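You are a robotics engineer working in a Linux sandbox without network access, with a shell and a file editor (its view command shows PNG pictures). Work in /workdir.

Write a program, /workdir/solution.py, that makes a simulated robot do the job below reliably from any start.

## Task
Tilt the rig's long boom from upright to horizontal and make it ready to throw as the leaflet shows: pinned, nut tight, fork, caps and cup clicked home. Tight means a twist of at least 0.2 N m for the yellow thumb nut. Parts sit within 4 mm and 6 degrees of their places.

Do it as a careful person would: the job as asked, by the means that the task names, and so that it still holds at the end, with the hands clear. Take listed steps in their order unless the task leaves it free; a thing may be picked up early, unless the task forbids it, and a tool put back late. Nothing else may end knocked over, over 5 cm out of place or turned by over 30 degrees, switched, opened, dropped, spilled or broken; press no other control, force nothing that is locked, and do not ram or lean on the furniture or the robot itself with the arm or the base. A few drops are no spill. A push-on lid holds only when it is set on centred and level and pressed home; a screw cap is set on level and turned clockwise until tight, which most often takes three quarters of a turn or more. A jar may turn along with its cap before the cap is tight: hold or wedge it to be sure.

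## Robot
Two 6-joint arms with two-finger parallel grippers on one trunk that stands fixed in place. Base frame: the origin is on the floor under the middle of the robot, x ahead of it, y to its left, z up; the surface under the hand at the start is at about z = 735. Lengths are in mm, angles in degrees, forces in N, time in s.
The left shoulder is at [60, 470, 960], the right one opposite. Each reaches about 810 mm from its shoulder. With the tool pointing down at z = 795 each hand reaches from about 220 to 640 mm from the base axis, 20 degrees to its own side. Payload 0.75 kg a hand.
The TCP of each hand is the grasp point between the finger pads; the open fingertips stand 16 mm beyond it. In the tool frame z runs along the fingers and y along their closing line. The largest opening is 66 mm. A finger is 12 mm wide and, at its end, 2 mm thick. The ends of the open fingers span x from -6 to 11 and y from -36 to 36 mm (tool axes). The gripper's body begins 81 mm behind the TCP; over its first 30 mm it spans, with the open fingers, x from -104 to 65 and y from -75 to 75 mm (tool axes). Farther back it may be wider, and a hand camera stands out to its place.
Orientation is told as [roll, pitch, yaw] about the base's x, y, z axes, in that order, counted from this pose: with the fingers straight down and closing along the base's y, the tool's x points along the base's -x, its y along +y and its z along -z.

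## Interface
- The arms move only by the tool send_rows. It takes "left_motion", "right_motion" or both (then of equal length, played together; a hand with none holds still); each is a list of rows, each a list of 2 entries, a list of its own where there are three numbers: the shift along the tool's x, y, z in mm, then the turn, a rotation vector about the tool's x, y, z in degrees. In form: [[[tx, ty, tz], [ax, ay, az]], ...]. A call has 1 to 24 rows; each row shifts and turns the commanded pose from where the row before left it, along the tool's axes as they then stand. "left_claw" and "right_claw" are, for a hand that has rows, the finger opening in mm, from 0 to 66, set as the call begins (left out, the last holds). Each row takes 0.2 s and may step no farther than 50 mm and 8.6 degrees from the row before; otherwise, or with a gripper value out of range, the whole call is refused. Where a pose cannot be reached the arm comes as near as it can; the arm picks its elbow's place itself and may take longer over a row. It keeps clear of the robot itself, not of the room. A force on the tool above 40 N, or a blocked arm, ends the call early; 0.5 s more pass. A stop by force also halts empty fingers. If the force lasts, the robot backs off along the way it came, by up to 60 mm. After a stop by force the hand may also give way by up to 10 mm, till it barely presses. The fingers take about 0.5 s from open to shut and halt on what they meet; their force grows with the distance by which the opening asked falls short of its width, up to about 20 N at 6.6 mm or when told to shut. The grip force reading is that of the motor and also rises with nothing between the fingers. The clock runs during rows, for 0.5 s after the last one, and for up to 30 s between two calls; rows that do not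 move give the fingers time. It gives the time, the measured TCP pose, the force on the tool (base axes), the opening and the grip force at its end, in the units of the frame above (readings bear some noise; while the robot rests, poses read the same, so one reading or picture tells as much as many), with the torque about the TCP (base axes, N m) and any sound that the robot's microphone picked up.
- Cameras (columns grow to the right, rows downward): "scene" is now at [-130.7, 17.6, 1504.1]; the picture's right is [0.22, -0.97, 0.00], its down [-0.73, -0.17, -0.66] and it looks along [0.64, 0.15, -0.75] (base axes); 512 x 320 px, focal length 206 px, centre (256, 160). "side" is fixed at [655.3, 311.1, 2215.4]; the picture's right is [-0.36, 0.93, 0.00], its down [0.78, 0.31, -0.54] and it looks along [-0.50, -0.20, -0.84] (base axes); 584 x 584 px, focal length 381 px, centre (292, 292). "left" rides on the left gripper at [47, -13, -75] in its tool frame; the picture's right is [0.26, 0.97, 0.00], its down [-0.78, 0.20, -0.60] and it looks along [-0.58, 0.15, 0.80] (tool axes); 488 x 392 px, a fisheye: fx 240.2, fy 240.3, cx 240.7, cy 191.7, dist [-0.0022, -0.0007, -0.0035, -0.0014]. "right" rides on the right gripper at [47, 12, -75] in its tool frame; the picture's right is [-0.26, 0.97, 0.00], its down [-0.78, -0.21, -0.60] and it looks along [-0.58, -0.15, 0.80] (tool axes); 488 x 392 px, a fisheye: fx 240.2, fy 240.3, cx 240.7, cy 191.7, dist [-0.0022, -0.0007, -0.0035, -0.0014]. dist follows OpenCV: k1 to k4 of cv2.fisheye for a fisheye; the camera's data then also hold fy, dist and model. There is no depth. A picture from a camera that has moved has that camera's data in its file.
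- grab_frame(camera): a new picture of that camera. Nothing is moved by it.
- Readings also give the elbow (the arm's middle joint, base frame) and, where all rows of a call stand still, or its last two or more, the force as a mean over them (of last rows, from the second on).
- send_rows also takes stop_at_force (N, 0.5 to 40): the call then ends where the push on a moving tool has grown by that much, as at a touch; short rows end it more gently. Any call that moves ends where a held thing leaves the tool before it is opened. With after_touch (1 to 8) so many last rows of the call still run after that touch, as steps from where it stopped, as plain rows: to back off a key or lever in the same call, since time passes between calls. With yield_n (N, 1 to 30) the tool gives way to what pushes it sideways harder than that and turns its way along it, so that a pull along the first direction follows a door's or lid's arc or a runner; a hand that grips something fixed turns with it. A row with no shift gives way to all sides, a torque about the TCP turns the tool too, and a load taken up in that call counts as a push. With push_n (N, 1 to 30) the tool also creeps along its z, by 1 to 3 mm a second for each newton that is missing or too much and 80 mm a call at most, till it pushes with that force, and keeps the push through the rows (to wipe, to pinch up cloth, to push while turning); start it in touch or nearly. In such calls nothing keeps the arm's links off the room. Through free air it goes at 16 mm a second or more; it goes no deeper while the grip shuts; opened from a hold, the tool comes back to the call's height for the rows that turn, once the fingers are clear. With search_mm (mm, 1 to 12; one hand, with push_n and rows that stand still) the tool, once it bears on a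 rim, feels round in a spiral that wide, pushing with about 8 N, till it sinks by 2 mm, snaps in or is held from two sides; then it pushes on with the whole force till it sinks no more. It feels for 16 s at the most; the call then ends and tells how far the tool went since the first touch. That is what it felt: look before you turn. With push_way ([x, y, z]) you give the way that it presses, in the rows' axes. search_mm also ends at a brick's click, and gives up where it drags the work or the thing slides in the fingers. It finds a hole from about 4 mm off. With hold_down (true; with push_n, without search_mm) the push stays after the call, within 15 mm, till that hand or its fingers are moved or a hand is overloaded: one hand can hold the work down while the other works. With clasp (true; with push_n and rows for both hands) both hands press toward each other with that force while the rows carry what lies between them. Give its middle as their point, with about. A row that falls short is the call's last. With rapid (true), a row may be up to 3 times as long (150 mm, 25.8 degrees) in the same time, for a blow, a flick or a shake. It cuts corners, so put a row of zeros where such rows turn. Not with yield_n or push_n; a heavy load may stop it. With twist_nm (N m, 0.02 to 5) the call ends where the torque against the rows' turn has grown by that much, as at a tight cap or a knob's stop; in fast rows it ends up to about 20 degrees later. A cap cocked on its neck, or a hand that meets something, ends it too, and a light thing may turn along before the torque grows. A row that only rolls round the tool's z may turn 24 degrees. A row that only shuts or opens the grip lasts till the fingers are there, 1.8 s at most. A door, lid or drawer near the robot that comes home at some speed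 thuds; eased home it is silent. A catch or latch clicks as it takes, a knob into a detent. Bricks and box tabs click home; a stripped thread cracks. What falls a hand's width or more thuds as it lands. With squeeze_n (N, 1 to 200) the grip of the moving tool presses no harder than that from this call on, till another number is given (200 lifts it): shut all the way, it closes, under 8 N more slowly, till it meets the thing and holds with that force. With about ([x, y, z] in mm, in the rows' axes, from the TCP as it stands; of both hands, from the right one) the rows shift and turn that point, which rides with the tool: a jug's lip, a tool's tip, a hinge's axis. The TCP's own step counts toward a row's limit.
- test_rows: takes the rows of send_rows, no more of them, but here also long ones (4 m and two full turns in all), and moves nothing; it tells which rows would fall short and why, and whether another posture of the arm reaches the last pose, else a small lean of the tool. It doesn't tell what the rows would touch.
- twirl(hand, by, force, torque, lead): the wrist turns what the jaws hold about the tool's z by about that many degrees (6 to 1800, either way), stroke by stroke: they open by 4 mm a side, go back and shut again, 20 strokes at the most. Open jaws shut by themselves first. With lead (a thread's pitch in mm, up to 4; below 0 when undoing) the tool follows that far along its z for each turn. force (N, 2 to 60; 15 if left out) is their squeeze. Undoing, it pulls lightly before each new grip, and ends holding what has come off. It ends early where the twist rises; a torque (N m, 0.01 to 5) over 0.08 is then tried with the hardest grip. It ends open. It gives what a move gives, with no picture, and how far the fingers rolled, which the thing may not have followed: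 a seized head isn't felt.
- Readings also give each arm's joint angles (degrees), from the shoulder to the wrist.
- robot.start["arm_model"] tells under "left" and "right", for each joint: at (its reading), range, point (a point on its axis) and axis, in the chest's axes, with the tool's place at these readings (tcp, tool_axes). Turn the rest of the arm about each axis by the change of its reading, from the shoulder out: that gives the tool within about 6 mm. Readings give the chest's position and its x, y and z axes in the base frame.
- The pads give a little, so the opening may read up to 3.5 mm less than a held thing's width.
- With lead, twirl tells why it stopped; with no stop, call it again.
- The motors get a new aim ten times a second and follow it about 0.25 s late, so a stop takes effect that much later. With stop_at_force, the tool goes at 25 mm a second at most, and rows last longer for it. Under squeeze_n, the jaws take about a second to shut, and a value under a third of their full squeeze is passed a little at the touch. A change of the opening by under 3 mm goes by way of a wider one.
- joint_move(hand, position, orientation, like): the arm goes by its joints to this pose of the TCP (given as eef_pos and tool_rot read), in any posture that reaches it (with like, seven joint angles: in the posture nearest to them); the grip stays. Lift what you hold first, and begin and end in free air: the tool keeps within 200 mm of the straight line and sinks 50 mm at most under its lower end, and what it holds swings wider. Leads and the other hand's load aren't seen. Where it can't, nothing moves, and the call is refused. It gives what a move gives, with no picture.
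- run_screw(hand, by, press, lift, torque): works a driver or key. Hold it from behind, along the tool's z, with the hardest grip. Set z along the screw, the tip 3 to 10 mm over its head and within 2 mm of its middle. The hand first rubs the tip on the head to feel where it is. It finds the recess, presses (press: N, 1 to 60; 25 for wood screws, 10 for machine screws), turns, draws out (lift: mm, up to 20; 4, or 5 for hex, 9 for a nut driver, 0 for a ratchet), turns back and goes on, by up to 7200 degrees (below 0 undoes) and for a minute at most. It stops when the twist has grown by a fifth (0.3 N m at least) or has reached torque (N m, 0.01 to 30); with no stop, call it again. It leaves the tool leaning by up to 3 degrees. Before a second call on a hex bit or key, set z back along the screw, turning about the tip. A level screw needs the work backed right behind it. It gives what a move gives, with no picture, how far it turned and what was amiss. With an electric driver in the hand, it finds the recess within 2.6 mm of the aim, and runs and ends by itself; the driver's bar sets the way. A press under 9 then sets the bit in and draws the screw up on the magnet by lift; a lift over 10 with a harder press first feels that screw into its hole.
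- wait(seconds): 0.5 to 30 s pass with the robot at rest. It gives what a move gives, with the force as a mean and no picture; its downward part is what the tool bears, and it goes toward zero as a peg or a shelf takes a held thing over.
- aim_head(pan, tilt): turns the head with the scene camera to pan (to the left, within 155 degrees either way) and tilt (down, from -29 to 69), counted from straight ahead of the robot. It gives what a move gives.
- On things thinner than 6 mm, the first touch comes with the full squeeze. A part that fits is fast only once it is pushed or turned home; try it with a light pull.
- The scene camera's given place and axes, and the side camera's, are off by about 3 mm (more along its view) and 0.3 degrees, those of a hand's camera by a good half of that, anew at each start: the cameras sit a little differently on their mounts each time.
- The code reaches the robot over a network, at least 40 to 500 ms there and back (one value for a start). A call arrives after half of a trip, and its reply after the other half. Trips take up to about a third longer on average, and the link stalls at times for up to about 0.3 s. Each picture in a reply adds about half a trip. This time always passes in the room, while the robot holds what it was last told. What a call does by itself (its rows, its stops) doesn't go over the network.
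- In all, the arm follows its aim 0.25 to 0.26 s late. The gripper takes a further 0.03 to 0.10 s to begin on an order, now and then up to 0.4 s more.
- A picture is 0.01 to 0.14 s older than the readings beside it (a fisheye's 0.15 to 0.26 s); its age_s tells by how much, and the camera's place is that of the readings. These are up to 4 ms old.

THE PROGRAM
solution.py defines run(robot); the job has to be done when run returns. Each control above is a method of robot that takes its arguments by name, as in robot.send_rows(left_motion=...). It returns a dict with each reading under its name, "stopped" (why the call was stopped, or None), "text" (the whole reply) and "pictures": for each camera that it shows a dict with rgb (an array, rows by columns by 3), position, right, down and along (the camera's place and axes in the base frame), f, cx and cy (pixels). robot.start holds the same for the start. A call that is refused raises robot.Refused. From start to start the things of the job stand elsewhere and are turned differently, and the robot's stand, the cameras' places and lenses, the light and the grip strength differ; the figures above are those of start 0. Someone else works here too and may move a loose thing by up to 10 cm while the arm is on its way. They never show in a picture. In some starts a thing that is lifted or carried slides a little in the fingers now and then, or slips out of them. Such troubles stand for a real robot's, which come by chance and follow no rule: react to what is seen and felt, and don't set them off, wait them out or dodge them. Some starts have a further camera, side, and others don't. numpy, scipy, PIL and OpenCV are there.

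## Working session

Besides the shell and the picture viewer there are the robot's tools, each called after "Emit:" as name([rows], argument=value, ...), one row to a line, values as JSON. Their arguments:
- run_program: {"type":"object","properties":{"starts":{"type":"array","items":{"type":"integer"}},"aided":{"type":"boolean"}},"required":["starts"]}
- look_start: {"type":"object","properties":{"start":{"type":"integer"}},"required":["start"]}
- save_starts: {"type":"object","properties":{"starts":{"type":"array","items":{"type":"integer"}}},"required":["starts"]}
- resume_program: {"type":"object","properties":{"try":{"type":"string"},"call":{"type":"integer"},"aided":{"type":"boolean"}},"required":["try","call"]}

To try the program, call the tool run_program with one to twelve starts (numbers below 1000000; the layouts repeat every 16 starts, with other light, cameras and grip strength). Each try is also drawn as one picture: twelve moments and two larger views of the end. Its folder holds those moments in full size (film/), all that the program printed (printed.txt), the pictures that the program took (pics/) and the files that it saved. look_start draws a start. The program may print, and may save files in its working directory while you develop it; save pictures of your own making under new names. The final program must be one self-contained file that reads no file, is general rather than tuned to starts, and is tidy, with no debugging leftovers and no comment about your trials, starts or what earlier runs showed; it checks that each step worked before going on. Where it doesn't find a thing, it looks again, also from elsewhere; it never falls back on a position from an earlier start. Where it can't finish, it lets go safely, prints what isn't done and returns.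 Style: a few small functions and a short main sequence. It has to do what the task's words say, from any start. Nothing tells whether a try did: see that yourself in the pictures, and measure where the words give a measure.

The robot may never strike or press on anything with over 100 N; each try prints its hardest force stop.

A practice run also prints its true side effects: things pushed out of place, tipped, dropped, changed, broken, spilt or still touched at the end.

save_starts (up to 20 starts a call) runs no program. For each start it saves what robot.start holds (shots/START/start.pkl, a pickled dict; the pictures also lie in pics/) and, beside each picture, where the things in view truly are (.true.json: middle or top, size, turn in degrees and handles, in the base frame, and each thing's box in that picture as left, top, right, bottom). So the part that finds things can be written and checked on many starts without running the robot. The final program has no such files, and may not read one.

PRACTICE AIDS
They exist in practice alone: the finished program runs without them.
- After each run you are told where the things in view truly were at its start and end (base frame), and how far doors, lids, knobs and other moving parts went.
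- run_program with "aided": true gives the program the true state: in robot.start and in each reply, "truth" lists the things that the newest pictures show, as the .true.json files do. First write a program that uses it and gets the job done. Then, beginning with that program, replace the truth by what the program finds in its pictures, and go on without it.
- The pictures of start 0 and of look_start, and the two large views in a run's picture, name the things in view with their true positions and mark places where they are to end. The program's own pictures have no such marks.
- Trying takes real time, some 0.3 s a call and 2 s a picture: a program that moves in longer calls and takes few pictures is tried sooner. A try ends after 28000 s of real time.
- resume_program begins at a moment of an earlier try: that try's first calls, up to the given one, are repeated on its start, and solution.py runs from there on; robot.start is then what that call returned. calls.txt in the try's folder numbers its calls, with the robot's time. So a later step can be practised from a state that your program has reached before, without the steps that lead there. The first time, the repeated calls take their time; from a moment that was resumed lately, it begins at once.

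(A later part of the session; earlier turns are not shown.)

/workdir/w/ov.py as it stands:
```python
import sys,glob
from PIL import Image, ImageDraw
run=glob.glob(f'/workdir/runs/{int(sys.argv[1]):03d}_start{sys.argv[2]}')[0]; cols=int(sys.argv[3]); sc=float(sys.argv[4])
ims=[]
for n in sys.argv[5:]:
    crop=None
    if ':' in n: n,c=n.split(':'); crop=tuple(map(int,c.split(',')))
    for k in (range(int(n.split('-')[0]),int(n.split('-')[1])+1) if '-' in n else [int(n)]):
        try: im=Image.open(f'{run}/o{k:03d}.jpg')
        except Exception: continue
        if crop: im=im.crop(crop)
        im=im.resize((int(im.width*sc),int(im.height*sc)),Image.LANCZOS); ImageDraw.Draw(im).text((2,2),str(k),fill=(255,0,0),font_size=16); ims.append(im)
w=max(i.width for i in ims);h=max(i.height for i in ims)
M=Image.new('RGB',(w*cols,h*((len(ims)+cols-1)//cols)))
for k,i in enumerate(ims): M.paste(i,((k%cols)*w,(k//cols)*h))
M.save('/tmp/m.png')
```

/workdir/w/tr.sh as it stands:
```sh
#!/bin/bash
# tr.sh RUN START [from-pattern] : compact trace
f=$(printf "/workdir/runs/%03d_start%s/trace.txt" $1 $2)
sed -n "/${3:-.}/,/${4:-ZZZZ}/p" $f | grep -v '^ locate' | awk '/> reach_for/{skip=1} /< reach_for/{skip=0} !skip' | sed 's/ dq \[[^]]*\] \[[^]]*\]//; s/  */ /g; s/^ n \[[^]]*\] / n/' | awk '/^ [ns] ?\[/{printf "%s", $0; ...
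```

```bash
cd /workdir; for s in 11 14 15; do echo "--- $s"; W=330 w/tr.sh 24 $s '##### mount pin' '##### click_home' | grep -B9 -A4 'heard: pop' | grep -v '^look\|^ feel'; done
```

```text
--- 11
 glide 41.5 [49.5 -0.3 0.1] rot [ 0.1 0.1 -0.4]
 n[46.9 -0.4 0.8] 1 n[43.6 0.5 -0. ] -1 n[42.4 0.2 -0.2] 1 n[41.1 -0.3 0.6] -0 n[40.8 -0.8 0.7] -0 n[40.6 -0.9 0.3] -1 n[40.3 -0.6 0.2] 0 n[39.5 0.2 -0.5] 1 n[39. -0.9 0.6] 2 n[37.5 0.6 0.7] 0 n[37.3 0.7 0.5] -1 n[37.3 0.5 0.5] -2 n[37.3 0.6 0.5] -3 n[37.2 0.5 0.5] -4 n[37.3 0.3 0.5] -5 n[37.3 0.3 0.5] -4 n[37.2 0.3 0.6] -3 n[36
 glide -> True
 glide 1.5 [36.2 -0.2 0. ] rot [ 0.3 -0.6 -1.2]
 n[32.4 -0.3 -0. ] -3 n[29.2 -0. 0.2] -4 n[25.9 0. 0.1] -3 n[21. -0. 0.] -3 n[17.6 0.2 0.5] -3 n[13.7 0.3 0.3] -4 n[9.4 0.4 0.4] -4 n[6.5 0.1 0.3] -4 n[4.3 0.3 0.7] -4 n[2.9 0.3 0.7] -4 n[2.1 0.5 0.8] -5 n[2.1 0.6 0.9] -5 n[2. 0.7 1. ] -5 n[2. 0.8 1.3] -5
 glide -> True
< enter None 52s
 s[0] [3.9 1.8 2. ] [-17.6, 4.5, -4.3] heard: pop
< press None 2s
 s[0] [-0.4 -0.4 2.5] [-9.0, 6.5, -2.8]
 mv [ 1.6 -1.1 45. ] miss [ 0.3 -0.2 2.5] F [-0.5, 0.0, -4.2] o 29.0
--- 14
 glide 41.5 [49.5 -1. 1.7] rot [-0.1 -1.3 -0.1]
 n[47.4 0.9 1. ] 0 n[43.7 -0.9 0.3] -0 n[42.2 -0.4 -0.3] -1 n[40.3 -0.7 -0.2] 0 n[39.4 -0.5 0.2] 4 n[39.2 -0.2 0.5] 3 n[39.1 -0.1 0.7] 4 n[39.3 -0.1 0.9] 4 n[37.5 -0.1 0.3] -0 n[36.6 -0.1 0.2] 2
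 glide -> True
 glide 1.5 [36.6 -0.3 0. ] rot [-0.3 -1.2 -0.3]
 n[35.6 -0. 0.2] 2 n[30.2 -0.1 0.6] 1 n[26.7 0.1 0.6] 2 n[22.4 -0.4 0.5] 2 n[18.5 -0.2 0.7] 0 n[14.3 -0. 0.8] -0 n[12.5 -0.2 0.5] 1 n[ 7.4 -0.1 0.8] -1 n[ 3.9 -0.1 0.9] -1 n[2.7 0. 1. ] -1 n[2.2 0.1 1.1] -1 n[ 2. -0. 1.] -2 n[0.8 0.2 1. ] -1
 glide -> True
< enter None 32s
 s[0] [1.8 0.6 1.3] [-10.5, -3.3, -3.6] heard: pop
< press None 2s
 s[0] [-0.3 -0.2 0. ] [1.8, -4.0, -0.4]
 mv [-12.1 0. 43.3] miss [ 0.2 1.8 -1.6] F [-0.7, 0.8, -4.5] o 28.8
--- 15
 glide 41.5 [49.9 0.5 1.1] rot [ 0.3 0.2 -0.1]
 n[47.6 -0.1 1. ] -0 n[44.6 0.1 -0.8] -1 n[42.1 -0.1 -0.4] 1 n[41. -0.2 0.3] -0 n[40.5 0.3 -0.3] 0 n[38.4 0.6 0. ] -0 n[37.4 0.4 0.7] 0 n[35.7 0.7 0.5] -0 n[35.8 0.5 0.5] -1
 glide -> True
 glide 1.5 [35.8 0.3 0. ] rot [ 0.3 0.5 -0.3]
 n[33.4 0.4 -0.1] 1 n[29.5 0.1 0.1] -1 n[24.9 -0.2 0.4] 0 n[20.4 -0.1 0.3] -0 n[16.6 0.3 0.2] -0 n[13.4 0.2 -0.1] -0 n[ 9. 0.2 -0.1] -1 n[5.7 0. 0.1] -1 n[ 2.6 0.2 -0.1] 0 n[1.1 0.2 0. ] -1
 glide -> True
< enter None 23s
 s[0] [3.2 1.3 0.2] [-6.3, -6.5, -2.7] heard: pop
< press None 2s
 s[0] [-0.5 0.7 0.6] [-0.9, 0.0, -0.9]
 mv [-12. -0.6 43.3] miss [ 1.5 2. -2.9] F [-0.1, 1.0, -4.2] o 28.8
```

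```bash
cd /workdir; for s in 5 14; do echo "--- $s"; W=300 w/tr.sh 24 $s '##### mount cup' | sed '/== end/q' | tac | sed '/^pick cup/q' | tac | grep -v '^ feel\|^ mv' | cut -c1-330; done
```

```text
--- 5
pick cup right [ 6. 0. 16. -0. -150. -0.] [ 60. 59. 59. -33. 51. -106.]
< reach_for None 27s
< reach_for None 29s
 s[0] [0. 0. 0.] [-2.1, 3.4, -0.2]
look right 5.5s [ 31. 39. 69. 19. 48. 141.] 
 refit extension [ 0.4 -0.2 0. -0. -0. -0.2] 0.93 0.51 39
look right 3.7s [ 32. 40. 68. 17. 48. 142.] 
 refit extension [ 0.1 0.2 0. -0. -0. -0.1] 0.95 0.51 40
 glide 9.4 [ -1.1 0.5 -16.7] rot [-0.2 0.4 1. ]
 n[ -0.7 -0.1 -13.2] 3 n[ -0.2 -0.4 -12.2] 4 n[ -0.2 -1. -10.5] 3 n[-0.4 -0.1 -7.9] 1 n[-0.4 -0.1 -7.8] 2 n[-0.4 -0.1 -7.4] 2 n[-0.4 -0.3 -6.6] 1 n[-0.5 0.1 -5.4] 5 n[-0.6 0.1 -4.3] 6
 glide -> True
 glide 1.5 [ 0. 0. -4.3] rot [-0.3 0.4 1. ]
 n[-0.2 0. -4. ] 6 n[-0.3 -0. -3.9] 6 n[-0.4 -0. -3.8] 7 n[-1. 0.2 -3.6] 6 n[-1.3 0.2 -3.4] 8
 glide -> False
< enter None 40s
 s[3] [-0.4 0.2 -0.5] [1.1, 1.9, 5.8] s[5] [-1.6 -0. -0.9] [6.9, 6.6, 8.1] s[7] [-0.6 -0.4 -0.7] [1.7, 4.1, 4.1] s[9] [-0.8 -1. -0.8] [1.4, 3.8, 6.2] s[11] [-0.4 -0.2 -0.4] [15.1, 13.6, 6.4]
< press None 17s
look right 8.3s [ 33. 41. 67. 12. 49. 142.] 
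 refit extension [-0.5 2.1 0.1 -0.1 0. -0.2] 0.77 0.54 34
look right 5.2s [ 33. 44. 59. 10. 58. 149.] 
 refit extension [ 0.4 -0.4 0. -0. -0. -0.1] 0.81 0.53 36
 glide 9.4 [ 0.8 -1.3 -16.2] rot [-0.3 -0.1 0.3]
 n[ -0.3 -0.6 -14.2] 3 n[ -0.1 0.8 -11.6] 2 n[ -0.1 0.9 -11.2] 4 n[-1.1 2. -9.8] 4 n[-1.3 1.8 -9.4] 4 n[-1.5 1.8 -9. ] 4 n[-1.3 1.9 -8.6] 3 n[-1.1 1.9 -8.3] 4 n[-0.9 1.9 -7.9] 3 n[-1.1 1.8 -7.6] 4 n[-1.1 1.9 -7.3] 5 n[-1.4 1.9 -6.8] 4 n[-1.5 1.9 -6.4] 4 n[-1.7 2. -5.8] 5 n[-2.1 1.9 -4.8] 6
 glide -> True
 glide 1.5 [ 0. -0. -4.8] rot [ 0.7 -0.1 -0.5]
 n[-0.4 -0. -3.7] 9 n[-0.7 -0. -3.4] 9 n[-0.9 0.1 -2.3] 9 n[-1.2 0.2 -2.2] 10 n[-1.7 0.6 -1.3] 10
 glide -> True
< enter None 56s
 s[3] [-0.2 -0.1 -0.3] [-1.3, 0.9, 4.8] s[5] [-1.7 0.2 -0.3] [-4.3, 0.1, 5.6] s[7] [-1.4 -0.1 -0. ] [3.9, 2.5, 6.9] s[9] [-0.8 0.1 -0.3] [12.6, 10.2, 8.8] s[11] [-0.1 0.1 -0.2] [9.6, 9.7, 7.3]
< press None 15s
look right 6.8s [ 34. 43. 59. 6. 59. 151.] 
 refit extension [-0. -1.1 -0. 0. -0. 0.3] 1.01 0.55 52
look right 3.7s [ 33. 43. 61. 11. 56. 148.] 
 refit extension [ 0.1 -0.2 0. -0. -0. -0.1] 0.94 0.53 43
 glide 9.4 [ -0.7 0.3 -20.7] rot [ 0. -1.1 0.7]
 n[ -0.2 -0.3 -18.3] 3 n[ -0.1 0.1 -14. ] 4 n[ -0.3 -0.4 -10.4] 3 n[ 0. -0.2 -8.5] 3 n[-0.7 0.9 -7.1] 3 n[-0.7 0.9 -6.3] 5 n[-0.8 0.9 -5.8] 5 n[-0.8 0.9 -4.5] 6
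 glide -> True
 glide 1.5 [ 0. -0. -4.5] rot [ 0.5 -1.4 0.4]
 n[ 0.1 -0. -2.4] 8 n[-0.2 -0.1 -2.1] 8 n[-0.5 0.1 -1.9] 6
 glide -> True
< enter None 25s
 s[3] [-0.8 -0.1 -1.7] [4.5, 4.4, 7.1] s[5] [-0.6 -0.2 -0.2] [14.2, 11.1, 11.1] s[7] [-0.7 0. -0.4] [12.9, 10.7, 7.2] s[9] [-0. -0. -0.7] [12.8, 11.2, 6.9] s[11] [-0.2 0.1 -0.3] [23.6, 18.5, 8.3]
< press None 19s
look right 7.8s [ 34. 43. 62. 8. 55. 148.] 
 refit extension [ 0. 2.4 0.1 -0.1 -0. -0.5] 0.70 0.55 29
look right 4.7s [ 33. 43. 60. 10. 57. 150.] 
 refit extension [ 0. 2.1 0.1 -0.1 -0. -0.3] 0.49 0.54 15
 glide 9.4 [ -1.6 2.1 -17.6] rot [ 0. -0.6 0.6]
 n[ -1.5 1.3 -14.9] 4 n[ -0.6 0.3 -13.8] 5 n[ -0.4 0. -12.7] 5 n[ -0.5 0. -11.8] 5 n[ -0.7 -0.4 -10. ] 4 n[-0.8 -0.6 -9.9] 2 n[-0.7 -0.7 -9.8] 2 n[ 0.2 -0.6 -9.8] -0 n[ 0.3 -0.6 -9.3] 5 n[ 0.3 -0.5 -8.5] 6 n[ 0.2 -0.7 -6.3] 7 heard: snap n[ 0.2 -0.5 -5.1] 6 n[ 0.2 -0.6 -3.9] 10
 glide -> True
 glide 1.5 [ 0. -0. -3.9] rot [ 0.2 -0.8 0.5]
 n[-0.1 -0.1 -4. ] 8 n[-0.1 -0.2 -4. ] 8 n[-0.6 -0.4 -3.8] 10
 glide -> False
< enter None 48s
 s[0] [-0.3 0.2 0.6] [-3.2, -2.7, -0.9]
 s[0] [1.1 0.5 1.1] [-0.6, 0.9, -0.8]
== end True t 906 call 504 tilt -0.0
--- 14
pick cup right [ 6. 0. 16. -0. -150. -0.] [ 22. 57. 63. 35. 45. 102.]
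< reach_for None 21s
< reach_for None 30s
 s[0] [-0.1 0.1 0. ] [2.7, -6.7, -0.9]
look right 5.4s [ 34. 30. 87. 23. 36. 139.] 
 refit extension [ 1.1 1.9 0.1 -0.1 -0. -0.3] 0.85 0.51 34
look right 3.1s [ 35. 31. 86. 20. 36. 141.] 
 refit extension [ 0.1 -0.1 0. -0. -0. -0.2] 0.90 0.52 38
look right 4.4s [ 35. 30. 87. 21. 34. 141.] 
 refit extension [ 0.1 0. 0. -0. -0. 0. ] 0.92 0.51 38
 glide 9.4 [ 0.9 0.7 -16.5] rot [ 0.1 -0.6 -1.2]
 n[ 0.9 0.6 -12.6] 4 n[ 0.1 0. -11.3] 4 n[-0.2 0.8 -9.5] 3 n[-0.3 0.7 -9.2] 3 n[-0.3 0.7 -9. ] 3 n[-0.4 0.6 -8.5] 4 n[-0.6 0.5 -8.3] 4 n[-0.6 0.5 -8. ] 5 n[-0.4 0.6 -7.7] 4 n[-0.7 0.5 -6.7] 7 n[-0.7 0.5 -6.6] 7 n[-1. 0.5 -6.5] 8 n[-1.3 0.3 -5.6] 8
 glide -> False
< enter None 27s
 STOP right send_rows [ 35. 31. 88. 22. 32. 140.] [-1.3, -1.4, 1.1] [0.01, -0.22, -0.04] stopped in row 2 (right hand): it sank and bears again, or is held from two sides; the commanded pose is now the measured one
 seek [-2. 0.5 -4.3] 10s [-1.3, -1.4, 1.1] the right tool went since the first touch: [0.9, 0.2, -1.5] stopped in row 2 (right hand): it sank and bears again, or is held from two sides; the commanded pose is now t
 s[3] [-0.9 -0.1 -0.5] [2.6, 4.0, 2.6] s[5] [-1. 0. 0.1] [4.2, 5.8, 2.7] s[7] [-0.9 -1. -0.5] [6.9, 7.4, 1.3] s[9] [-0.8 -0.8 -0.1] [10.6, 9.4, 1.4] s[11] [-1. -0.9 -0.2] [13.1, 12.7, 1.1]
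< press None 13s
look right 5.2s [ 36. 28. 85. 14. 37. 144.] 
 refit extension [ 0.2 1.2 0.1 -0.1 0. -0.1] 0.77 0.53 28
look right 4.7s [ 37. 35. 74. 9. 52. 152.] 
 refit extension [-0.3 -0.4 0. -0. -0. -0.1] 0.87 0.55 42
 glide 9.4 [ -1.6 0.4 -16.1] rot [ 0.5 -0.4 -0.1]
 n[ -0.7 -0.2 -14.2] 3 n[ 0.1 0.1 -10.5] 3 n[ 0.1 0.2 -9.7] 3 n[-0.4 -0.3 -9.2] 3 n[-0.3 -0.7 -8.6] 4 n[-0.8 -0.8 -7.4] 8 n[-1.1 -0.8 -7.4] 9 n[-1.4 -0.9 -7.4] 9 n[-1.7 -1. -7.4] 9
 glide -> False
< enter None 19s
 STOP right send_rows [ 36. 36. 75. 10. 49. 151.] [-1.7, -2.1, 2.8] [0.03, -0.13, -0.01] stopped in row 2 (right hand): it sank and bears again, or is held from two sides; the commanded pose is now the measured one
 seek [-3.6 2.5 -0.1] 14s [-1.7, -2.1, 2.8] the right tool went since the first touch: [2.3, -3.4, -7.1] heard: snap stopped in row 2 (right hand): it sank and bears again, or is held from two sides; the commanded pose is now t
 s[0] [0.5 0.1 0.8] [5.2, 3.2, -3.8]
 s[0] [0.5 0.7 0. ] [-1.1, -0.3, 0.9]
== end True t 844 call 486 tilt -0.7
```

```bash
cd /workdir; sed -n '569,574p;652,657p;720,725p' runs/024_start5/trace.txt | cut -c1-170; echo; sed -n '644,649p;738,742p' runs/024_start14/trace.txt | cut -c1-170; grep -n '^look\|^ feel' runs/024_start5/trace.txt | awk -F: '$1>490 && $1<730' | grep feel | awk '{print $1,$3}' | tr '\n' ' '; grep -n '^look\|^ feel' runs/024_start14/trace.txt | awk -F: '$1>560 && $1<745' | grep feel | awk '{print $1,$3}' | tr '\n' ' '; cat w/src/a_geom.py | head -60
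```

```text
    s[7] [-0.6 -0.4 -0.7] [1.7, 4.1, 4.1]
    s[9] [-0.8 -1.  -0.8] [1.4, 3.8, 6.2]
    s[11] [-0.4 -0.2 -0.4] [15.1, 13.6, 6.4]
< press None 17s
   mv [ 0.  -0.1 24. ] miss [-0.3 -1.6 12.5] dq [-0.12 -1.28 -0.05 -0.11  0.99  0.1 ] [ 1 -1 -1 -1  1  1] F [10.2, 7.8, -14.1] o 43.7 heard: pop
> line_up
    s[7] [-0.7  0.  -0.4] [12.9, 10.7, 7.2]
    s[9] [-0.  -0.  -0.7] [12.8, 11.2, 6.9]
    s[11] [-0.2  0.1 -0.3] [23.6, 18.5, 8.3]
< press None 19s
   mv [ 0.  -0.1 25.4] miss [-0.  -1.5 11.2] dq [-0.08 -1.3   0.37 -0.11  0.31  0.03] [-1 -1 -1 -1  1  1] F [6.9, 6.1, -11.5] o 43.7 heard: pop
> line_up
> press
    s[4] [-0.4  0.3  0. ] [15.6, -14.1, 7.0]
    s[6] [-0.1  0.   0.4] [8.2, -11.6, 7.1]
    s[8] [-0.3  0.2  0.3] [9.6, -14.1, 5.7]
    s[10] [-1.   1.4  0.4] [13.6, -16.9, 9.0] heard: pop
    s[12] [-0.2  0.9  1. ] [15.0, -18.4, 7.5]

    s[7] [-0.9 -1.  -0.5] [6.9, 7.4, 1.3]
    s[9] [-0.8 -0.8 -0.1] [10.6, 9.4, 1.4]
    s[11] [-1.  -0.9 -0.2] [13.1, 12.7, 1.1]
< press None 13s
   mv [-0.  -0.2 21.1] miss [ -3.5  -3.  -16.9] dq [-0.04  1.25  0.77  0.11 -0.32  0.07] [ 1 -1 -1 -1  1  1] F [-0.4, 0.3, -5.6] o 43.9 heard: pop
> line_up
    s[12] [ 0.2 -2.4 -1.9] [13.6, 19.1, 10.6]
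< press None 12s
> let_go
    s[0] [0.2 0.4 0.6] [6.4, 6.1, 0.0] heard: pop
   mv [ -3.5 -18.4  41. ] miss [ 0.5 -0.2 -2.4] dq [-0.06  0.3  -0.13  0.06  0.01  0.34] [-1 -1  1  0  1 -1] F [11.6, 10.4, -1.5] o 33.5
537: 49 543: 50 577: 51 583: 52 623: 53 629: 54 660: 55 666: 56 607: 57 613: 58 619: 59 652: 60 658: 61 """Ready the throwing boom: fork, boom, pin, extension, caps, cup, discs, nut and ball.

Lengths are in mm and angles in degrees. A pose is a 4 x 4 matrix.
"""
import collections
import contextlib
import copy
import functools
import itertools

import cv2
import numpy as np
from scipy.linalg import block_diag
from scipy.spatial import ConvexHull
from scipy.spatial.transform import Rotation

X, Y, Z = np.eye(3)
RAD = np.pi / 180
TABLE = 735.0


# ---------------------------------------------------------------- poses

def unit(v):
    v = np.asarray(v, float)
    return v / np.maximum(np.linalg.norm(v, axis=-1, keepdims=True), 1e-9)


def pose(p=(0, 0, 0), R=np.eye(3)):
    T = np.eye(4)
    T[:3, :3], T[:3, 3] = R, p
    return T


def shift(x=0.0, y=0.0, z=0.0):
    return pose((x, y, z))


def turn(vector):
    return pose(R=cv2.Rodrigues(np.asarray(vector, float) * RAD)[0])


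def inv(T):
    return pose(-T[:3, 3] @ T[:3, :3], T[:3, :3].T)


def carry(T, points):
    return np.asarray(points, float) @ T[:3, :3].T + T[:3, 3]


def moved(T, d):
    return pose(T[:3, 3] + d, T[:3, :3])


def twist(x):
    """The pose of a shift and a rotation vector."""
    return pose(x[:3], turn(x[3:6])[:3, :3])


def untwist(T):
```

```bash
cd /workdir; python w/ov.py 24 5 3 0.62 49-52 55-56
```

```text
(no output)
```

View /tmp/m.png

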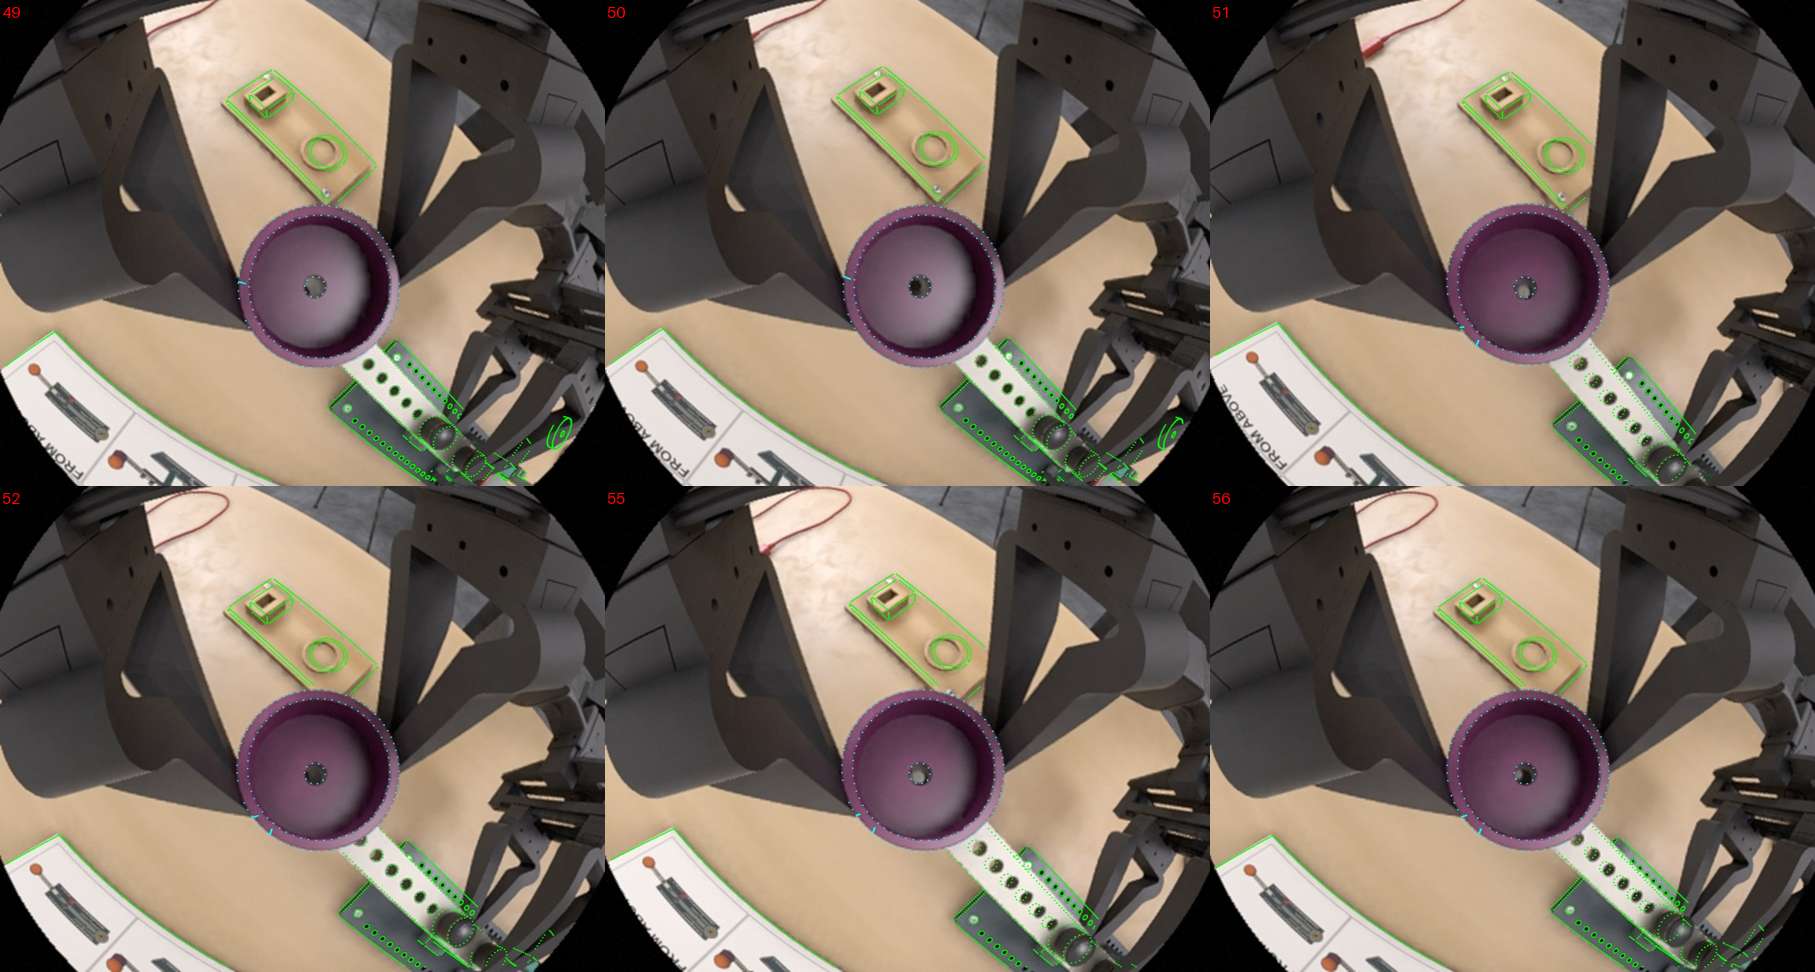

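```bash
cd /workdir; for s in 2 11 15; do echo "--- $s"; W=420 w/tr.sh 24 $s '##### mount cup' | sed '/== end/q' | tac | sed '/^pick cup/q' | tac | grep -v '^ feel\|^ mv\|^look\|^<\|glide ->' | cut -c1-420; done
```

```text
--- 2
pick cup right [ 7. 0. 15. -0. -135. -0.] [ 58. 64. 54. -49. 36. -101.]
 s[0] [-0. 0.1 -0. ] [-6.5, 5.6, 1.7]
 refit extension [ 0.2 -0.2 0. -0. 0. -0.1] 1.04 0.40 28
 refit extension [ 0. 0. 0. -0. 0. 0.] 1.04 0.45 32
 glide 9.4 [ -0.4 1.7 -17.4] rot [ 0. 0.2 -0.1]
 n[ -0.4 0.9 -14.8] 2 n[ 0.3 -0.2 -10.1] 2 n[ 0.2 -0.8 -8.9] 3 n[-0. -0.6 -8.7] 2 n[ 0.2 -0.4 -8.4] 1 n[-0.1 0.2 -7.9] 2 n[-0.1 0.3 -6.8] 4 n[-0.2 0.2 -6.6] 3 n[-0.7 0. -6. ] 4 n[-1. 0.3 -5.2] 4 n[-1.2 0.3 -4.8] 5
 glide 1.5 [-0. 0. -4.8] rot [ 0.4 -0.6 0.3]
 n[ 0.9 0.2 -2.5] 8 n[ 1. 0.1 -2.5] 8 n[ 0.9 0.1 -2.5] 8 n[ 0.9 0.1 -2.5] 9
 s[3] [-1.6 0. -3.9] [2.8, 4.5, 7.2] heard: snap
 s[0] [0.2 0.1 1. ] [2.6, 1.9, 1.2]
 s[0] [ 0.1 -0. 0.2] [-4.2, 3.5, -0.6]
== end True t 845 call 464 tilt -0.2
--- 11
pick cup right [ 6. 0. 16. -0. -150. -0.] [ 62. 51. 76. -41. 37. -104.]
 s[0] [0. 0.2 0.1] [-0.7, -1.2, -1.0]
 refit extension [ 0.2 0.1 0. -0. -0. -0.2] 1.04 0.46 39
 refit extension [ 0.1 0.1 0. -0. -0. 0. ] 1.08 0.50 47
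 refit extension [ 0. 0. 0. -0. -0. -0.] 1.06 0.47 44
 glide 9.4 [ 0.5 0.5 -14.6] rot [ 0. -0.4 0.1]
 n[ 0.1 0.7 -12. ] 3 n[ 0.4 -0.5 -10.7] 3 n[ 0.4 -0.4 -9. ] 2 n[ 0.5 -0.3 -8.6] 3 n[ 0.1 -0.2 -7.5] 2 n[-0.4 -0.3 -6.4] 4 n[-0.8 -0.4 -5.7] 5 n[-0.8 -0.4 -5.4] 4 n[-0.6 -0.4 -5. ] 5 n[-0.7 -0.4 -4.8] 6
 glide 1.5 [ 0. 0. -4.8] rot [ 0.3 -0.8 -0.2]
 n[-0.7 0.2 -3.8] 8 n[-1.1 0.2 -3.7] 8 n[-1.5 0.2 -3.5] 8
 s[3] [-0.1 -0.1 -0.3] [1.0, 3.9, 6.5] s[5] [-1.3 -0.1 -1.3] [1.6, 4.5, 7.5] s[7] [-3. 0.1 -2.8] [3.6, 6.8, 7.5] heard: snap
 s[0] [-0.1 0.3 0.2] [5.7, 3.5, 2.7]
 s[0] [-0. 0.1 0.2] [1.0, -1.9, -2.4]
== end True t 973 call 474 tilt -0.1
--- 15
pick cup right [ 6. 0. 22. -0. -165. -0.] [ 45. 46. 81. -17. 46. -113.]
 s[0] [-0.2 -0. -0.2] [2.1, -2.6, -1.1]
 refit extension [ 0.3 -0.2 -0. 0. -0. -0.2] 1.25 0.25 24
 refit extension [ 0.1 0.1 0. -0. -0. 0. ] 1.26 0.24 25
 glide 9.4 [ -1.1 0.9 -15.7] rot [ 0.2 -0.2 -0.4]
 n[ -0.8 1.2 -12.4] 2 n[ -0.4 0.7 -11.5] 1 n[ 0.2 0.1 -9.5] 3 n[-0.1 0.5 -7.8] 3 n[-0. 0.6 -7.5] 3 n[-0. 0.4 -7.3] 3 n[-0.3 0.5 -6.9] 4 n[-0.7 0.4 -5.7] 6 n[-1.1 0.7 -5. ] 7 n[-1.2 0.7 -4.7] 7
 glide 1.5 [ 0. 0. -4.7] rot [ 0.2 -0.6 -0.5]
 n[-0.2 -0.2 -3.8] 9 n[-0.5 -0.2 -3.6] 9 n[-0.7 -0.2 -3.2] 10
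 s[3] [-0.7 -0.3 -1.5] [8.4, 5.8, 7.5] s[5] [-2.7 -0. -1.7] [8.3, 7.2, 8.4] s[7] [-1.4 -0.2 -1.5] [11.7, 8.8, 11.3] heard: snap
 s[0] [-0.4 -0.1 0.7] [-3.3, -4.1, 0.2]
 s[0] [-0.1 -0.2 0.6] [1.3, 1.8, -0.2]
== end True t 948 call 513 tilt -0.1
```

```bash
cd /workdir; for s in 2 5 11 14 15; do echo "--- $s"; W=520 w/tr.sh 24 $s '##### mount cap' '##### mount cup' | grep '^ n\|^ s\[\|seek' | grep -v '^ s\[0\] [^h]*$' | cut -c1-420; done
```

```text
--- 2
 n[ 1.8 0.2 -10.8] 0 n[ -3.3 -2.1 -15.7] 1 n[ -2.7 -1.6 -16.1] 1 n[ -1.7 -0.4 -15.2] -1 n[ -1.1 0.3 -13.7] -1 n[ -0.8 1. -10.6] -0 n[ 0.6 0.5 -8.8] -0 n[ 0.6 0.6 -8. ] 1 n[ 0.5 0.4 -5.6] 0 n[ 0.4 -0.1 -5.7] 0 n[ 0.7 0.2 -3.5] 0 n[ 0.5 -0. -2.5] 2
 n[-0.1 0. -2.4] 1 n[-0.1 0. -2.4] 2 n[-0.1 -0.1 -2.4] 1 n[-0.2 -0.2 -2.4] 2 n[-0.3 -0.3 -2.5] 3 n[-0.2 -0.4 -0.8] 3
 s[3] [ 0. -0.8 -1.5] [8.3, 6.4, 7.5] heard: snap
 n[ 0.3 -1.2 -17.1] 3 n[ -0.1 -1.1 -14.6] 4 n[ 0.1 0.6 -11.3] 4 n[-0.3 1. -8.9] 4 n[ 0.1 0.6 -8.5] 3 n[ 0.4 0.2 -6.3] 3 n[ 0.5 0. -5.3] 2
 n[ 0.1 -0. -2.9] 3 n[-0.4 -0.2 -1.5] 3
 s[3] [ 0.1 0.4 -1.3] [5.9, 4.9, 6.0] heard: snap
--- 5
 n[ -0.9 -0.7 -16. ] 1 n[ -0.3 1.3 -12.9] 1 n[ -0.6 0.4 -12.3] 2 n[ -0.6 0. -11.2] 3 n[ -0.6 -0.1 -10.9] 3 n[ 0.2 -0.2 -8.6] 1 n[-0.6 0.1 -5.6] 0 n[-0.5 0.1 -5.2] 3
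 n[ 0.2 -0.1 -5.4] 2 n[ 0.3 -0. -3.3] 2 n[ 0.2 0.1 -3. ] 2 n[ 0. -0.1 -1.6] 2
 s[3] [-1. -0.1 -1.8] [6.7, -8.5, 4.8] heard: snap
 n[ 0.3 -0.9 -2.8] 0 n[ 0.5 1.1 -1.2] 3 n[1.5 0.2 0.4] 4 n[-0.3 1.1 0.5] 5 n[-0.5 1.1 0.6] 5 n[-1. 1.6 0.5] 5 n[-1.3 1.9 0.5] 6 n[-2. 2.6 0.3] 8
 n[ 0.6 -0.4 -9.4] 2 n[ 0.3 0.2 -9. ] 2 n[ 0.7 0.7 -6.9] 3 n[ 0.5 0.5 -5.8] 3 n[ 0.5 0.5 -5.5] 3 n[ 0.3 0.3 -4.9] 4
 n[ 0.2 0. -2.1] 3 n[ 0.1 -0.4 0.3] 3
 s[3] [-0.1 -0.4 -1.1] [11.3, 10.4, 6.6] heard: snap
--- 11
 n[ 1.1 0.3 -12.6] 3 n[ 1.2 0. -11.7] 4 n[ 1.6 -0.5 -8.5] 0 n[ -1.9 0.2 -10.8] -0 n[-0.7 -0.5 -8.6] 1 n[ 0.1 -0. -8.3] 1 n[ 0.3 -0.1 -6.2] 3 n[ 0.3 -0.1 -4.8] 2
 n[-0.1 0.4 -2.6] 1 n[-0.5 0.9 -2.7] 2 n[-0.6 1. -2.4] 4 n[-0.5 0.8 -0.9] 3
 s[3] [-0.5 0.3 -1.8] [5.8, -5.2, 8.2] heard: snap
 n[ 0.6 -1.3 -11.1] 1 n[ 0.3 -0.2 -11. ] 3 n[ 0.8 0.2 -9.4] 2 n[ 0.8 0.7 -8.6] 2 n[ 0.8 0.6 -8.2] 2 n[ 0.3 -0.5 -5.1] 3
 n[-0.1 0. -4.8] 2 n[-0.2 0. -4.6] 3 n[ 0.1 0. -4.4] 2 n[-0.2 0.1 -3. ] 3 n[-0.3 0.2 -2.6] 3 n[-0.2 0.3 -0.9] 3
 s[3] [-0.1 0.2 -0.7] [2.4, -7.6, 5.6] heard: snap
--- 14
 n[ 0.3 -0.2 -11.3] -1 n[ 0. 0.2 -9.3] 4 n[ 0.1 0.2 -7.1] 1 n[-0.6 -0.3 -4.7] -0 n[-0.7 -0.4 -4.8] 0 n[-0.1 0. -4.6] -1
 n[-0.2 -0.1 -4.8] 0 n[-0.3 -0.1 -4.8] -0 n[-0.7 -0.5 -4.5] 1 n[ 0. -0.1 -2.1] 3 n[-0.4 -0.6 -1.8] 6
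 s[3] [-0.6 -0.1 -1.2] [3.7, 4.1, 6.9] heard: snap
 n[ -0.9 0.7 -20.8] 1 n[ -0.2 -0.1 -17.5] -0 n[ -0.9 0.5 -16.7] 0 n[ -0.4 -0. -13.3] 1 n[ 0.8 -0.9 -10. ] -0 n[ 0.3 0.1 -10.5] -0 n[-0.5 0. -9.7] 1 n[-0.3 0. -9.6] 1 n[-0.4 0.2 -9.6] 1 n[-0. 0.2 -7.9] 1 n[ 0.7 0.8 -6.5] 0 n[ 0.3 0.9 -5.9] 2 n[ 0.3 0.7 -4.5] 2 n[ 0.9 0.1 -2.4] 2
 n[-0.4 0.5 -2.1] 3 n[-0.4 0.5 -2.1] 3 n[-0.5 0.4 -2. ] 4
 s[3] [-0.2 0.5 -1. ] [5.7, -8.2, 3.9] heard: snap
--- 15
 n[ 1.4 -0.9 -10. ] 3 n[ -1.4 1. -15.9] -0 n[ -1. 0.2 -14.7] 2 n[ -0.7 -0.4 -12.3] 2 n[ 0.2 -0.5 -9.6] 2 n[ 0.1 -0.6 -8.9] 2 n[ 0.1 -0.5 -8.7] 1 n[-0.5 0.3 -8.7] 2 n[-0.3 0.3 -8.4] 2 n[-0.3 0.1 -6.9] 2 n[ 0.4 0. -5.1] 3
 n[-0.6 0.6 -4.7] 3 n[ 0. 0. -2.4] 3 n[ 0.1 0.1 -2.2] 3 n[-0.2 0.3 -2. ] 2
 s[3] [-1. 0.6 -2.4] [6.6, -8.8, 5.7] s[5] [-0.3 0.3 -0.4] [13.1, -14.6, 8.4] heard: snap
 n[ -0.5 1.2 -14.6] 4 n[ -0.8 0.5 -12.7] 3 n[ -0. -0.4 -10.9] 3 n[ 0.6 -0. -7.3] 1 n[ 0.4 -0.5 -6.4] 3 n[ 0.3 -0. -4.3] 2
 n[-0.3 -0. -4. ] 2 n[-0. 0.5 -1.5] 3
 s[3] [ 0.3 0.4 -2.3] [7.2, 7.4, 7.8] heard: snap
```

```bash
cd /workdir; cat w/sv.py | head -50; sed -n 1,140p w/src/c_vision.py
```

```text
import sys; sys.path[:0]=['/workdir/w','/workdir/w/src']
from g_plan import *
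from mod1 import tile, draw
import pickle,glob,time,json
np.set_printoptions(precision=1, suppress=True, linewidth=170)
def log(run,s): return pickle.load(open(f'/workdir/runs/{run:03d}_start{s}/log.pkl','rb'))
def scene(run,s): return View([r for n,k,r in log(run,s) if 'scene' in r.get('pictures',{})][-1]['pictures']['scene'])
PIV=[(509,75),(509,75),(559,125),(459,225),(459,125),(559,175),(509,75),(509,125),(459,125),(509,175),(559,175),(509,225),(509,75),(459,75),(509,175),(509,175)]
def truth(s):
    out={}
    for f in sorted(glob.glob(f'/workdir/shots/{s%16}/pics/*.true.json')):
        for t in json.load(open(f))['things']:
            if 'centre' in t: out[t['name'],tuple(t['centre'])]=t
    return list(out.values())
NAMES={'trigger pin':'pin','boom extension':'extension','throwing ball':'ball','counterweight disc':'disc','fork post':'fork','locking cap':'cap','ball cup':'cup','yellow thumb nut':'nut'}
def true_parts(s,W):
    "truth in the world's frame"
    F=W.rig.pose@shift(-PIV[s%16][0],-PIV[s%16][1],-TABLE)
    return [(NAMES[t['name']],carry(F,t['centre']),t['yaw']) for t in truth(s) if t['name'] in NAMES]
import f_see as S
class Replay:
    "a robot that hands out the logged pictures"
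    def __init__(s,L): s.start=L[0][2]; s.L=L
    def grab_frame(s,camera): return s.pic
def replay(run,st):
    "world with fixtures and the located hand views of a run"
    f=f'/tmp/rep{run}_{st}.pkl'; L=log(run,st); R=Replay(L); arms={x:Arm(R,x) for x in ('left','right')}; W=World(list(arms.values()))
    pics=[(c,p,r) for n,k,r in L if n=='grab_frame' for c,p in r['pictures'].items()]
    try: (W.rig.pose,W.leaflet.pose,W.holder.pose,W.zone),P=pickle.load(open(f,'rb')); W.set_boom(55)
    except Exception:
        find_fixtures(W,View(pics[0][1])); P=[]
        for a in arms.values(): a.learn_mount()
        for c,p,r in pics[1:]:
            if c=='scene': continue
            a=arms[c]; R.pic=r; a.opening=r['state'][c+'_opening']; a.photo(); locate(W,a); P.append((a.view.pose,inv(a.lens()),round(a.opening)))
        pickle.dump(((W.rig.pose,W.leaflet.pose,W.holder.pose,W.zone),P),open(f,'wb'))
    V=[]
    for (c,p,r),(T,B,o) in zip([x for x in pics[1:] if x[0]!='scene'],P):
        v=View(p); v.pose=T; v.fingers=[(finger_shape(o),B,1.0)]; V.append(v)
    return W,V
def place_truth(W,st):
    "set the parts at their true poses"
    free=list(W.parts); F=untwist(W.rig.pose)[5]
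    for n,c,yaw in true_parts(st,W):
        p=[q for q in free if q.name==n][0]; free.remove(p); rest=p.rests[0]; y=yaw+F
        if n=='fork': 
            y+=90
            if c[2]<760: rest=p.rests[1]
        if n=='extension': y+=90
        if n=='pin': y+=90
from b_models import *


# ---------------------------------------------------------------- pictures

class View:
    """A picture, its lens and the camera's pose in the base frame."""

    def __init__(self, picture):
        self.rgb = np.asarray(picture["rgb"], np.float32)
        self.smooth = cv2.GaussianBlur(self.rgb, (0, 0), 0.6)
        self.focal = np.array([picture["f"], picture.get("fy", picture["f"])], float)
        self.centre = np.array([picture["cx"], picture["cy"]], float) - 0.5
        self.dist = picture.get("dist")
        axes = Rotation.from_matrix(np.array([picture["right"], picture["down"], picture["along"]]).T)
        self.pose = pose(picture["position"], axes.as_matrix())
        self.fingers, self.tints = [], {}
        lit = cv2.morphologyEx((self.smooth.max(axis=2) > 5).astype(np.uint8), cv2.MORPH_CLOSE, np.ones((9, 9), np.uint8))
        self.usable = cv2.erode(lit, np.ones((9, 9), np.uint8), borderValue=0) > 0

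    def bent(self, theta):
        return theta * (1 + sum(k * theta ** (2 * i + 2) for i, k in enumerate(self.dist)))

    def project(self, points):
        """Pixels of points given in the camera's frame."""
        if self.dist is None:
            return points[..., :2] / np.maximum(points[..., 2:], 1e-3) * self.focal + self.centre
        r = np.maximum(np.hypot(points[..., 0], points[..., 1]), 1e-9)
        scale = self.bent(np.minimum(np.arctan2(r, points[..., 2]), 1.6)) / r
        return points[..., :2] * scale[..., None] * self.focal + self.centre

    def pixels(self, points):
        return self.project(carry(inv(self.pose), points))

    def rays(self, pixels):
        """Directions in the base frame."""
        flat = (np.asarray(pixels, float) - self.centre) / self.focal
        r = np.maximum(np.linalg.norm(flat, axis=-1, keepdims=True), 1e-9)
        theta = np.arctan(r) if self.dist is None else r
        for _ in range(0 if self.dist is None else 4):
            theta = theta + r - self.bent(np.minimum(theta, 1.4)) - np.maximum(theta - 1.4, 0)
        return np.concatenate([flat / r * np.sin(theta), np.cos(theta)], axis=-1) @ self.pose[:3, :3].T

    def on_level(self, pixels, height):
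        rays = self.rays(pixels)
        return self.pose[:3, 3] + rays * (height - self.pose[2, 3]) / np.minimum(rays[..., 2:], -1e-3)

    def inside(self, pixels):
        col, row = np.round(pixels).astype(int).T
        rows, cols = self.usable.shape
        return (col >= 0) & (col < cols) & (row >= 0) & (row < rows) & self.usable[np.clip(row, 0, rows - 1), np.clip(col, 0, cols - 1)]

    def open_to(self, points, blockers=()):
        """Which points, in the camera's frame, show in the picture; blockers are shapes with poses in that frame."""
        seen = self.inside(self.project(points)) & (points[:, 2] > 1)
        for shape, T, grow in list(blockers) + self.fingers:
            if seen.any():
                back = inv(T)
                seen[seen] = ~shape.hides(back[:3, 3], carry(back, points[seen]), grow)
        return seen

    def hues(self):
        """Each pixel's colour and lightness, balanced on the table's wood."""
        grid = np.mgrid[4:self.rgb.shape[1]:6, 4:self.rgb.shape[0]:6].reshape(2, -1).T
        ground, (red, green, blue) = self.on_level(grid, TABLE), self.smooth[grid[:, 1], grid[:, 0]].T
        wood = (ground[:, 0] > 220) & (ground[:, 0] < 750) & (np.abs(ground[:, 1] + 100) < 600) & (green > 45)
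        wood &= (red > 1.2 * blue) & (red < 2.6 * blue) & (red > green) & (red < 1.5 * green)
        white = np.median(np.c_[red, green, blue][wood], axis=0) if wood.sum() > 20 else np.array([190, 155, 112])
        level = np.log(self.smooth * (np.array([200, 165, 120]) / white).astype(np.float32) + 12)
        return level[..., ::2] - level[..., 1:2], level.mean(axis=2) - 5.136

    def tint(self, colour):
        """How much each pixel has this colour rather than the table's, from 0 to 1."""
        if colour not in self.tints:
            hue, light = self.hues
            way = np.subtract(colour, WOOD, dtype=np.float32)
            span = np.linalg.norm(way)
            off = hue - np.float32(WOOD)
            along, across = off @ way / span ** 2, off @ (way[::-1] * np.float32([1, -1])) / span
            if colour == BLACK:
                tint = np.clip((-0.5 - light) / 0.5, 0, 1) * np.exp(-(across / 0.18) ** 4)
            elif colour in (GREY, WHITE):
                tint = np.interp(along, (0.15, 0.75, 1.45, 1.85), (0, 1, 1, 0)) * np.exp(-(across / 0.09) ** 4)
                tint *= np.interp(light, (-1.6, -1.2, 0.22, 0.36) if colour == GREY else (-0.75, -0.1, 2, 3), (0, 1, 1, 0))
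            else:
                tint = np.clip(1.4 * along - 0.1, 0, 1) * np.exp(-(across / (0.08 + 0.25 * span * np.maximum(along, 0))) ** 4)
            self.tints[colour] = tint.astype(np.float32)
        return self.tints[colour]

    def odd(self):
        """How unlike the table's wood each pixel is, from 0 to 1."""
        hue, light = self.hues
        off = hue - np.float32(WOOD)
        return np.clip(np.maximum(np.linalg.norm(off, axis=2) / 0.12 - 0.6, -light / 0.2 - 3), 0, 1)

    def free(self):
        """The pixels that the hand leaves free."""
        free = self.usable.copy()
        for shape, T, _ in self.fingers:
            free &= ~self.outline(shape, self.pose @ T, 2)
        return free

    def outline(self, shape, T, grow=0):
        """The pixels that a shape at pose T in the base frame covers."""
        mask = np.zeros(self.usable.shape, np.uint8)
        for cloud in shape.clouds:
            points = carry(inv(self.pose) @ T, cloud)
            pixels = self.project(points[points[:, 2] > 0.1 * np.abs(points[:, :2]).max(axis=1)])
            if len(pixels) > 2:
                cv2.fillConvexPoly(mask, cv2.convexHull(np.round(pixels * 8).astype(np.int32)), 1, shift=3)
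        return cv2.dilate(mask, np.ones((2 * grow + 1,) * 2, np.uint8)) > 0


def sample(image, pixels):
    pixels = np.asarray(pixels, np.float32)
    return cv2.remap(image, pixels[..., 0], pixels[..., 1], cv2.INTER_LINEAR, borderMode=cv2.BORDER_REPLICATE)


class Trace:
    """The visible edges of a shape at pose T in the camera's frame, and the picture's edges near each of them."""

    def __init__(self, view, shape, T, blockers=(), reach=4.0):
        self.view, self.colour, eye = view, shape.colour, inv(T)[:3, 3]
        rows = shape.facing(eye)
        rows = rows[rows[:, 10] >= 0]
        rows = rows[~shape.hides(eye, rows[:, :3] + 0.5 * unit(eye - rows[:, :3]), 0.25, rows[:, 11].astype(int))]
        seen = view.open_to(carry(T, rows[:, :3]), blockers)
        rows, self.shown = rows[seen], seen.sum() / max(len(seen), 1)
        self.points, self.kind = rows[:, :3], rows[:, 10]
        self.pixels = view.project(carry(T, self.points))
        along = (view.project(carry(T, self.points + 0.1 * rows[:, 3:6])) - self.pixels) * 10
        out = view.project(carry(T, self.points + 0.1 * rows[:, 6:9])) - self.pixels
        self.normal = unit(np.c_[along[:, 1], -along[:, 0]])
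        self.normal *= np.where(np.sum(self.normal * out, 1) < 0, -1, 1)[:, None]
        sharp = np.clip(2.4 * view.focal[0] / np.linalg.norm(self.points - eye, axis=1) - 0.7, 0.01, 1)
        self.weight = np.minimum(np.linalg.norm(along, axis=1) * rows[:, 9] / 4, 1) * np.choose(self.kind.astype(int), [0.3, 1, sharp])
        if len(rows) and reach:
            self.search(reach)
```

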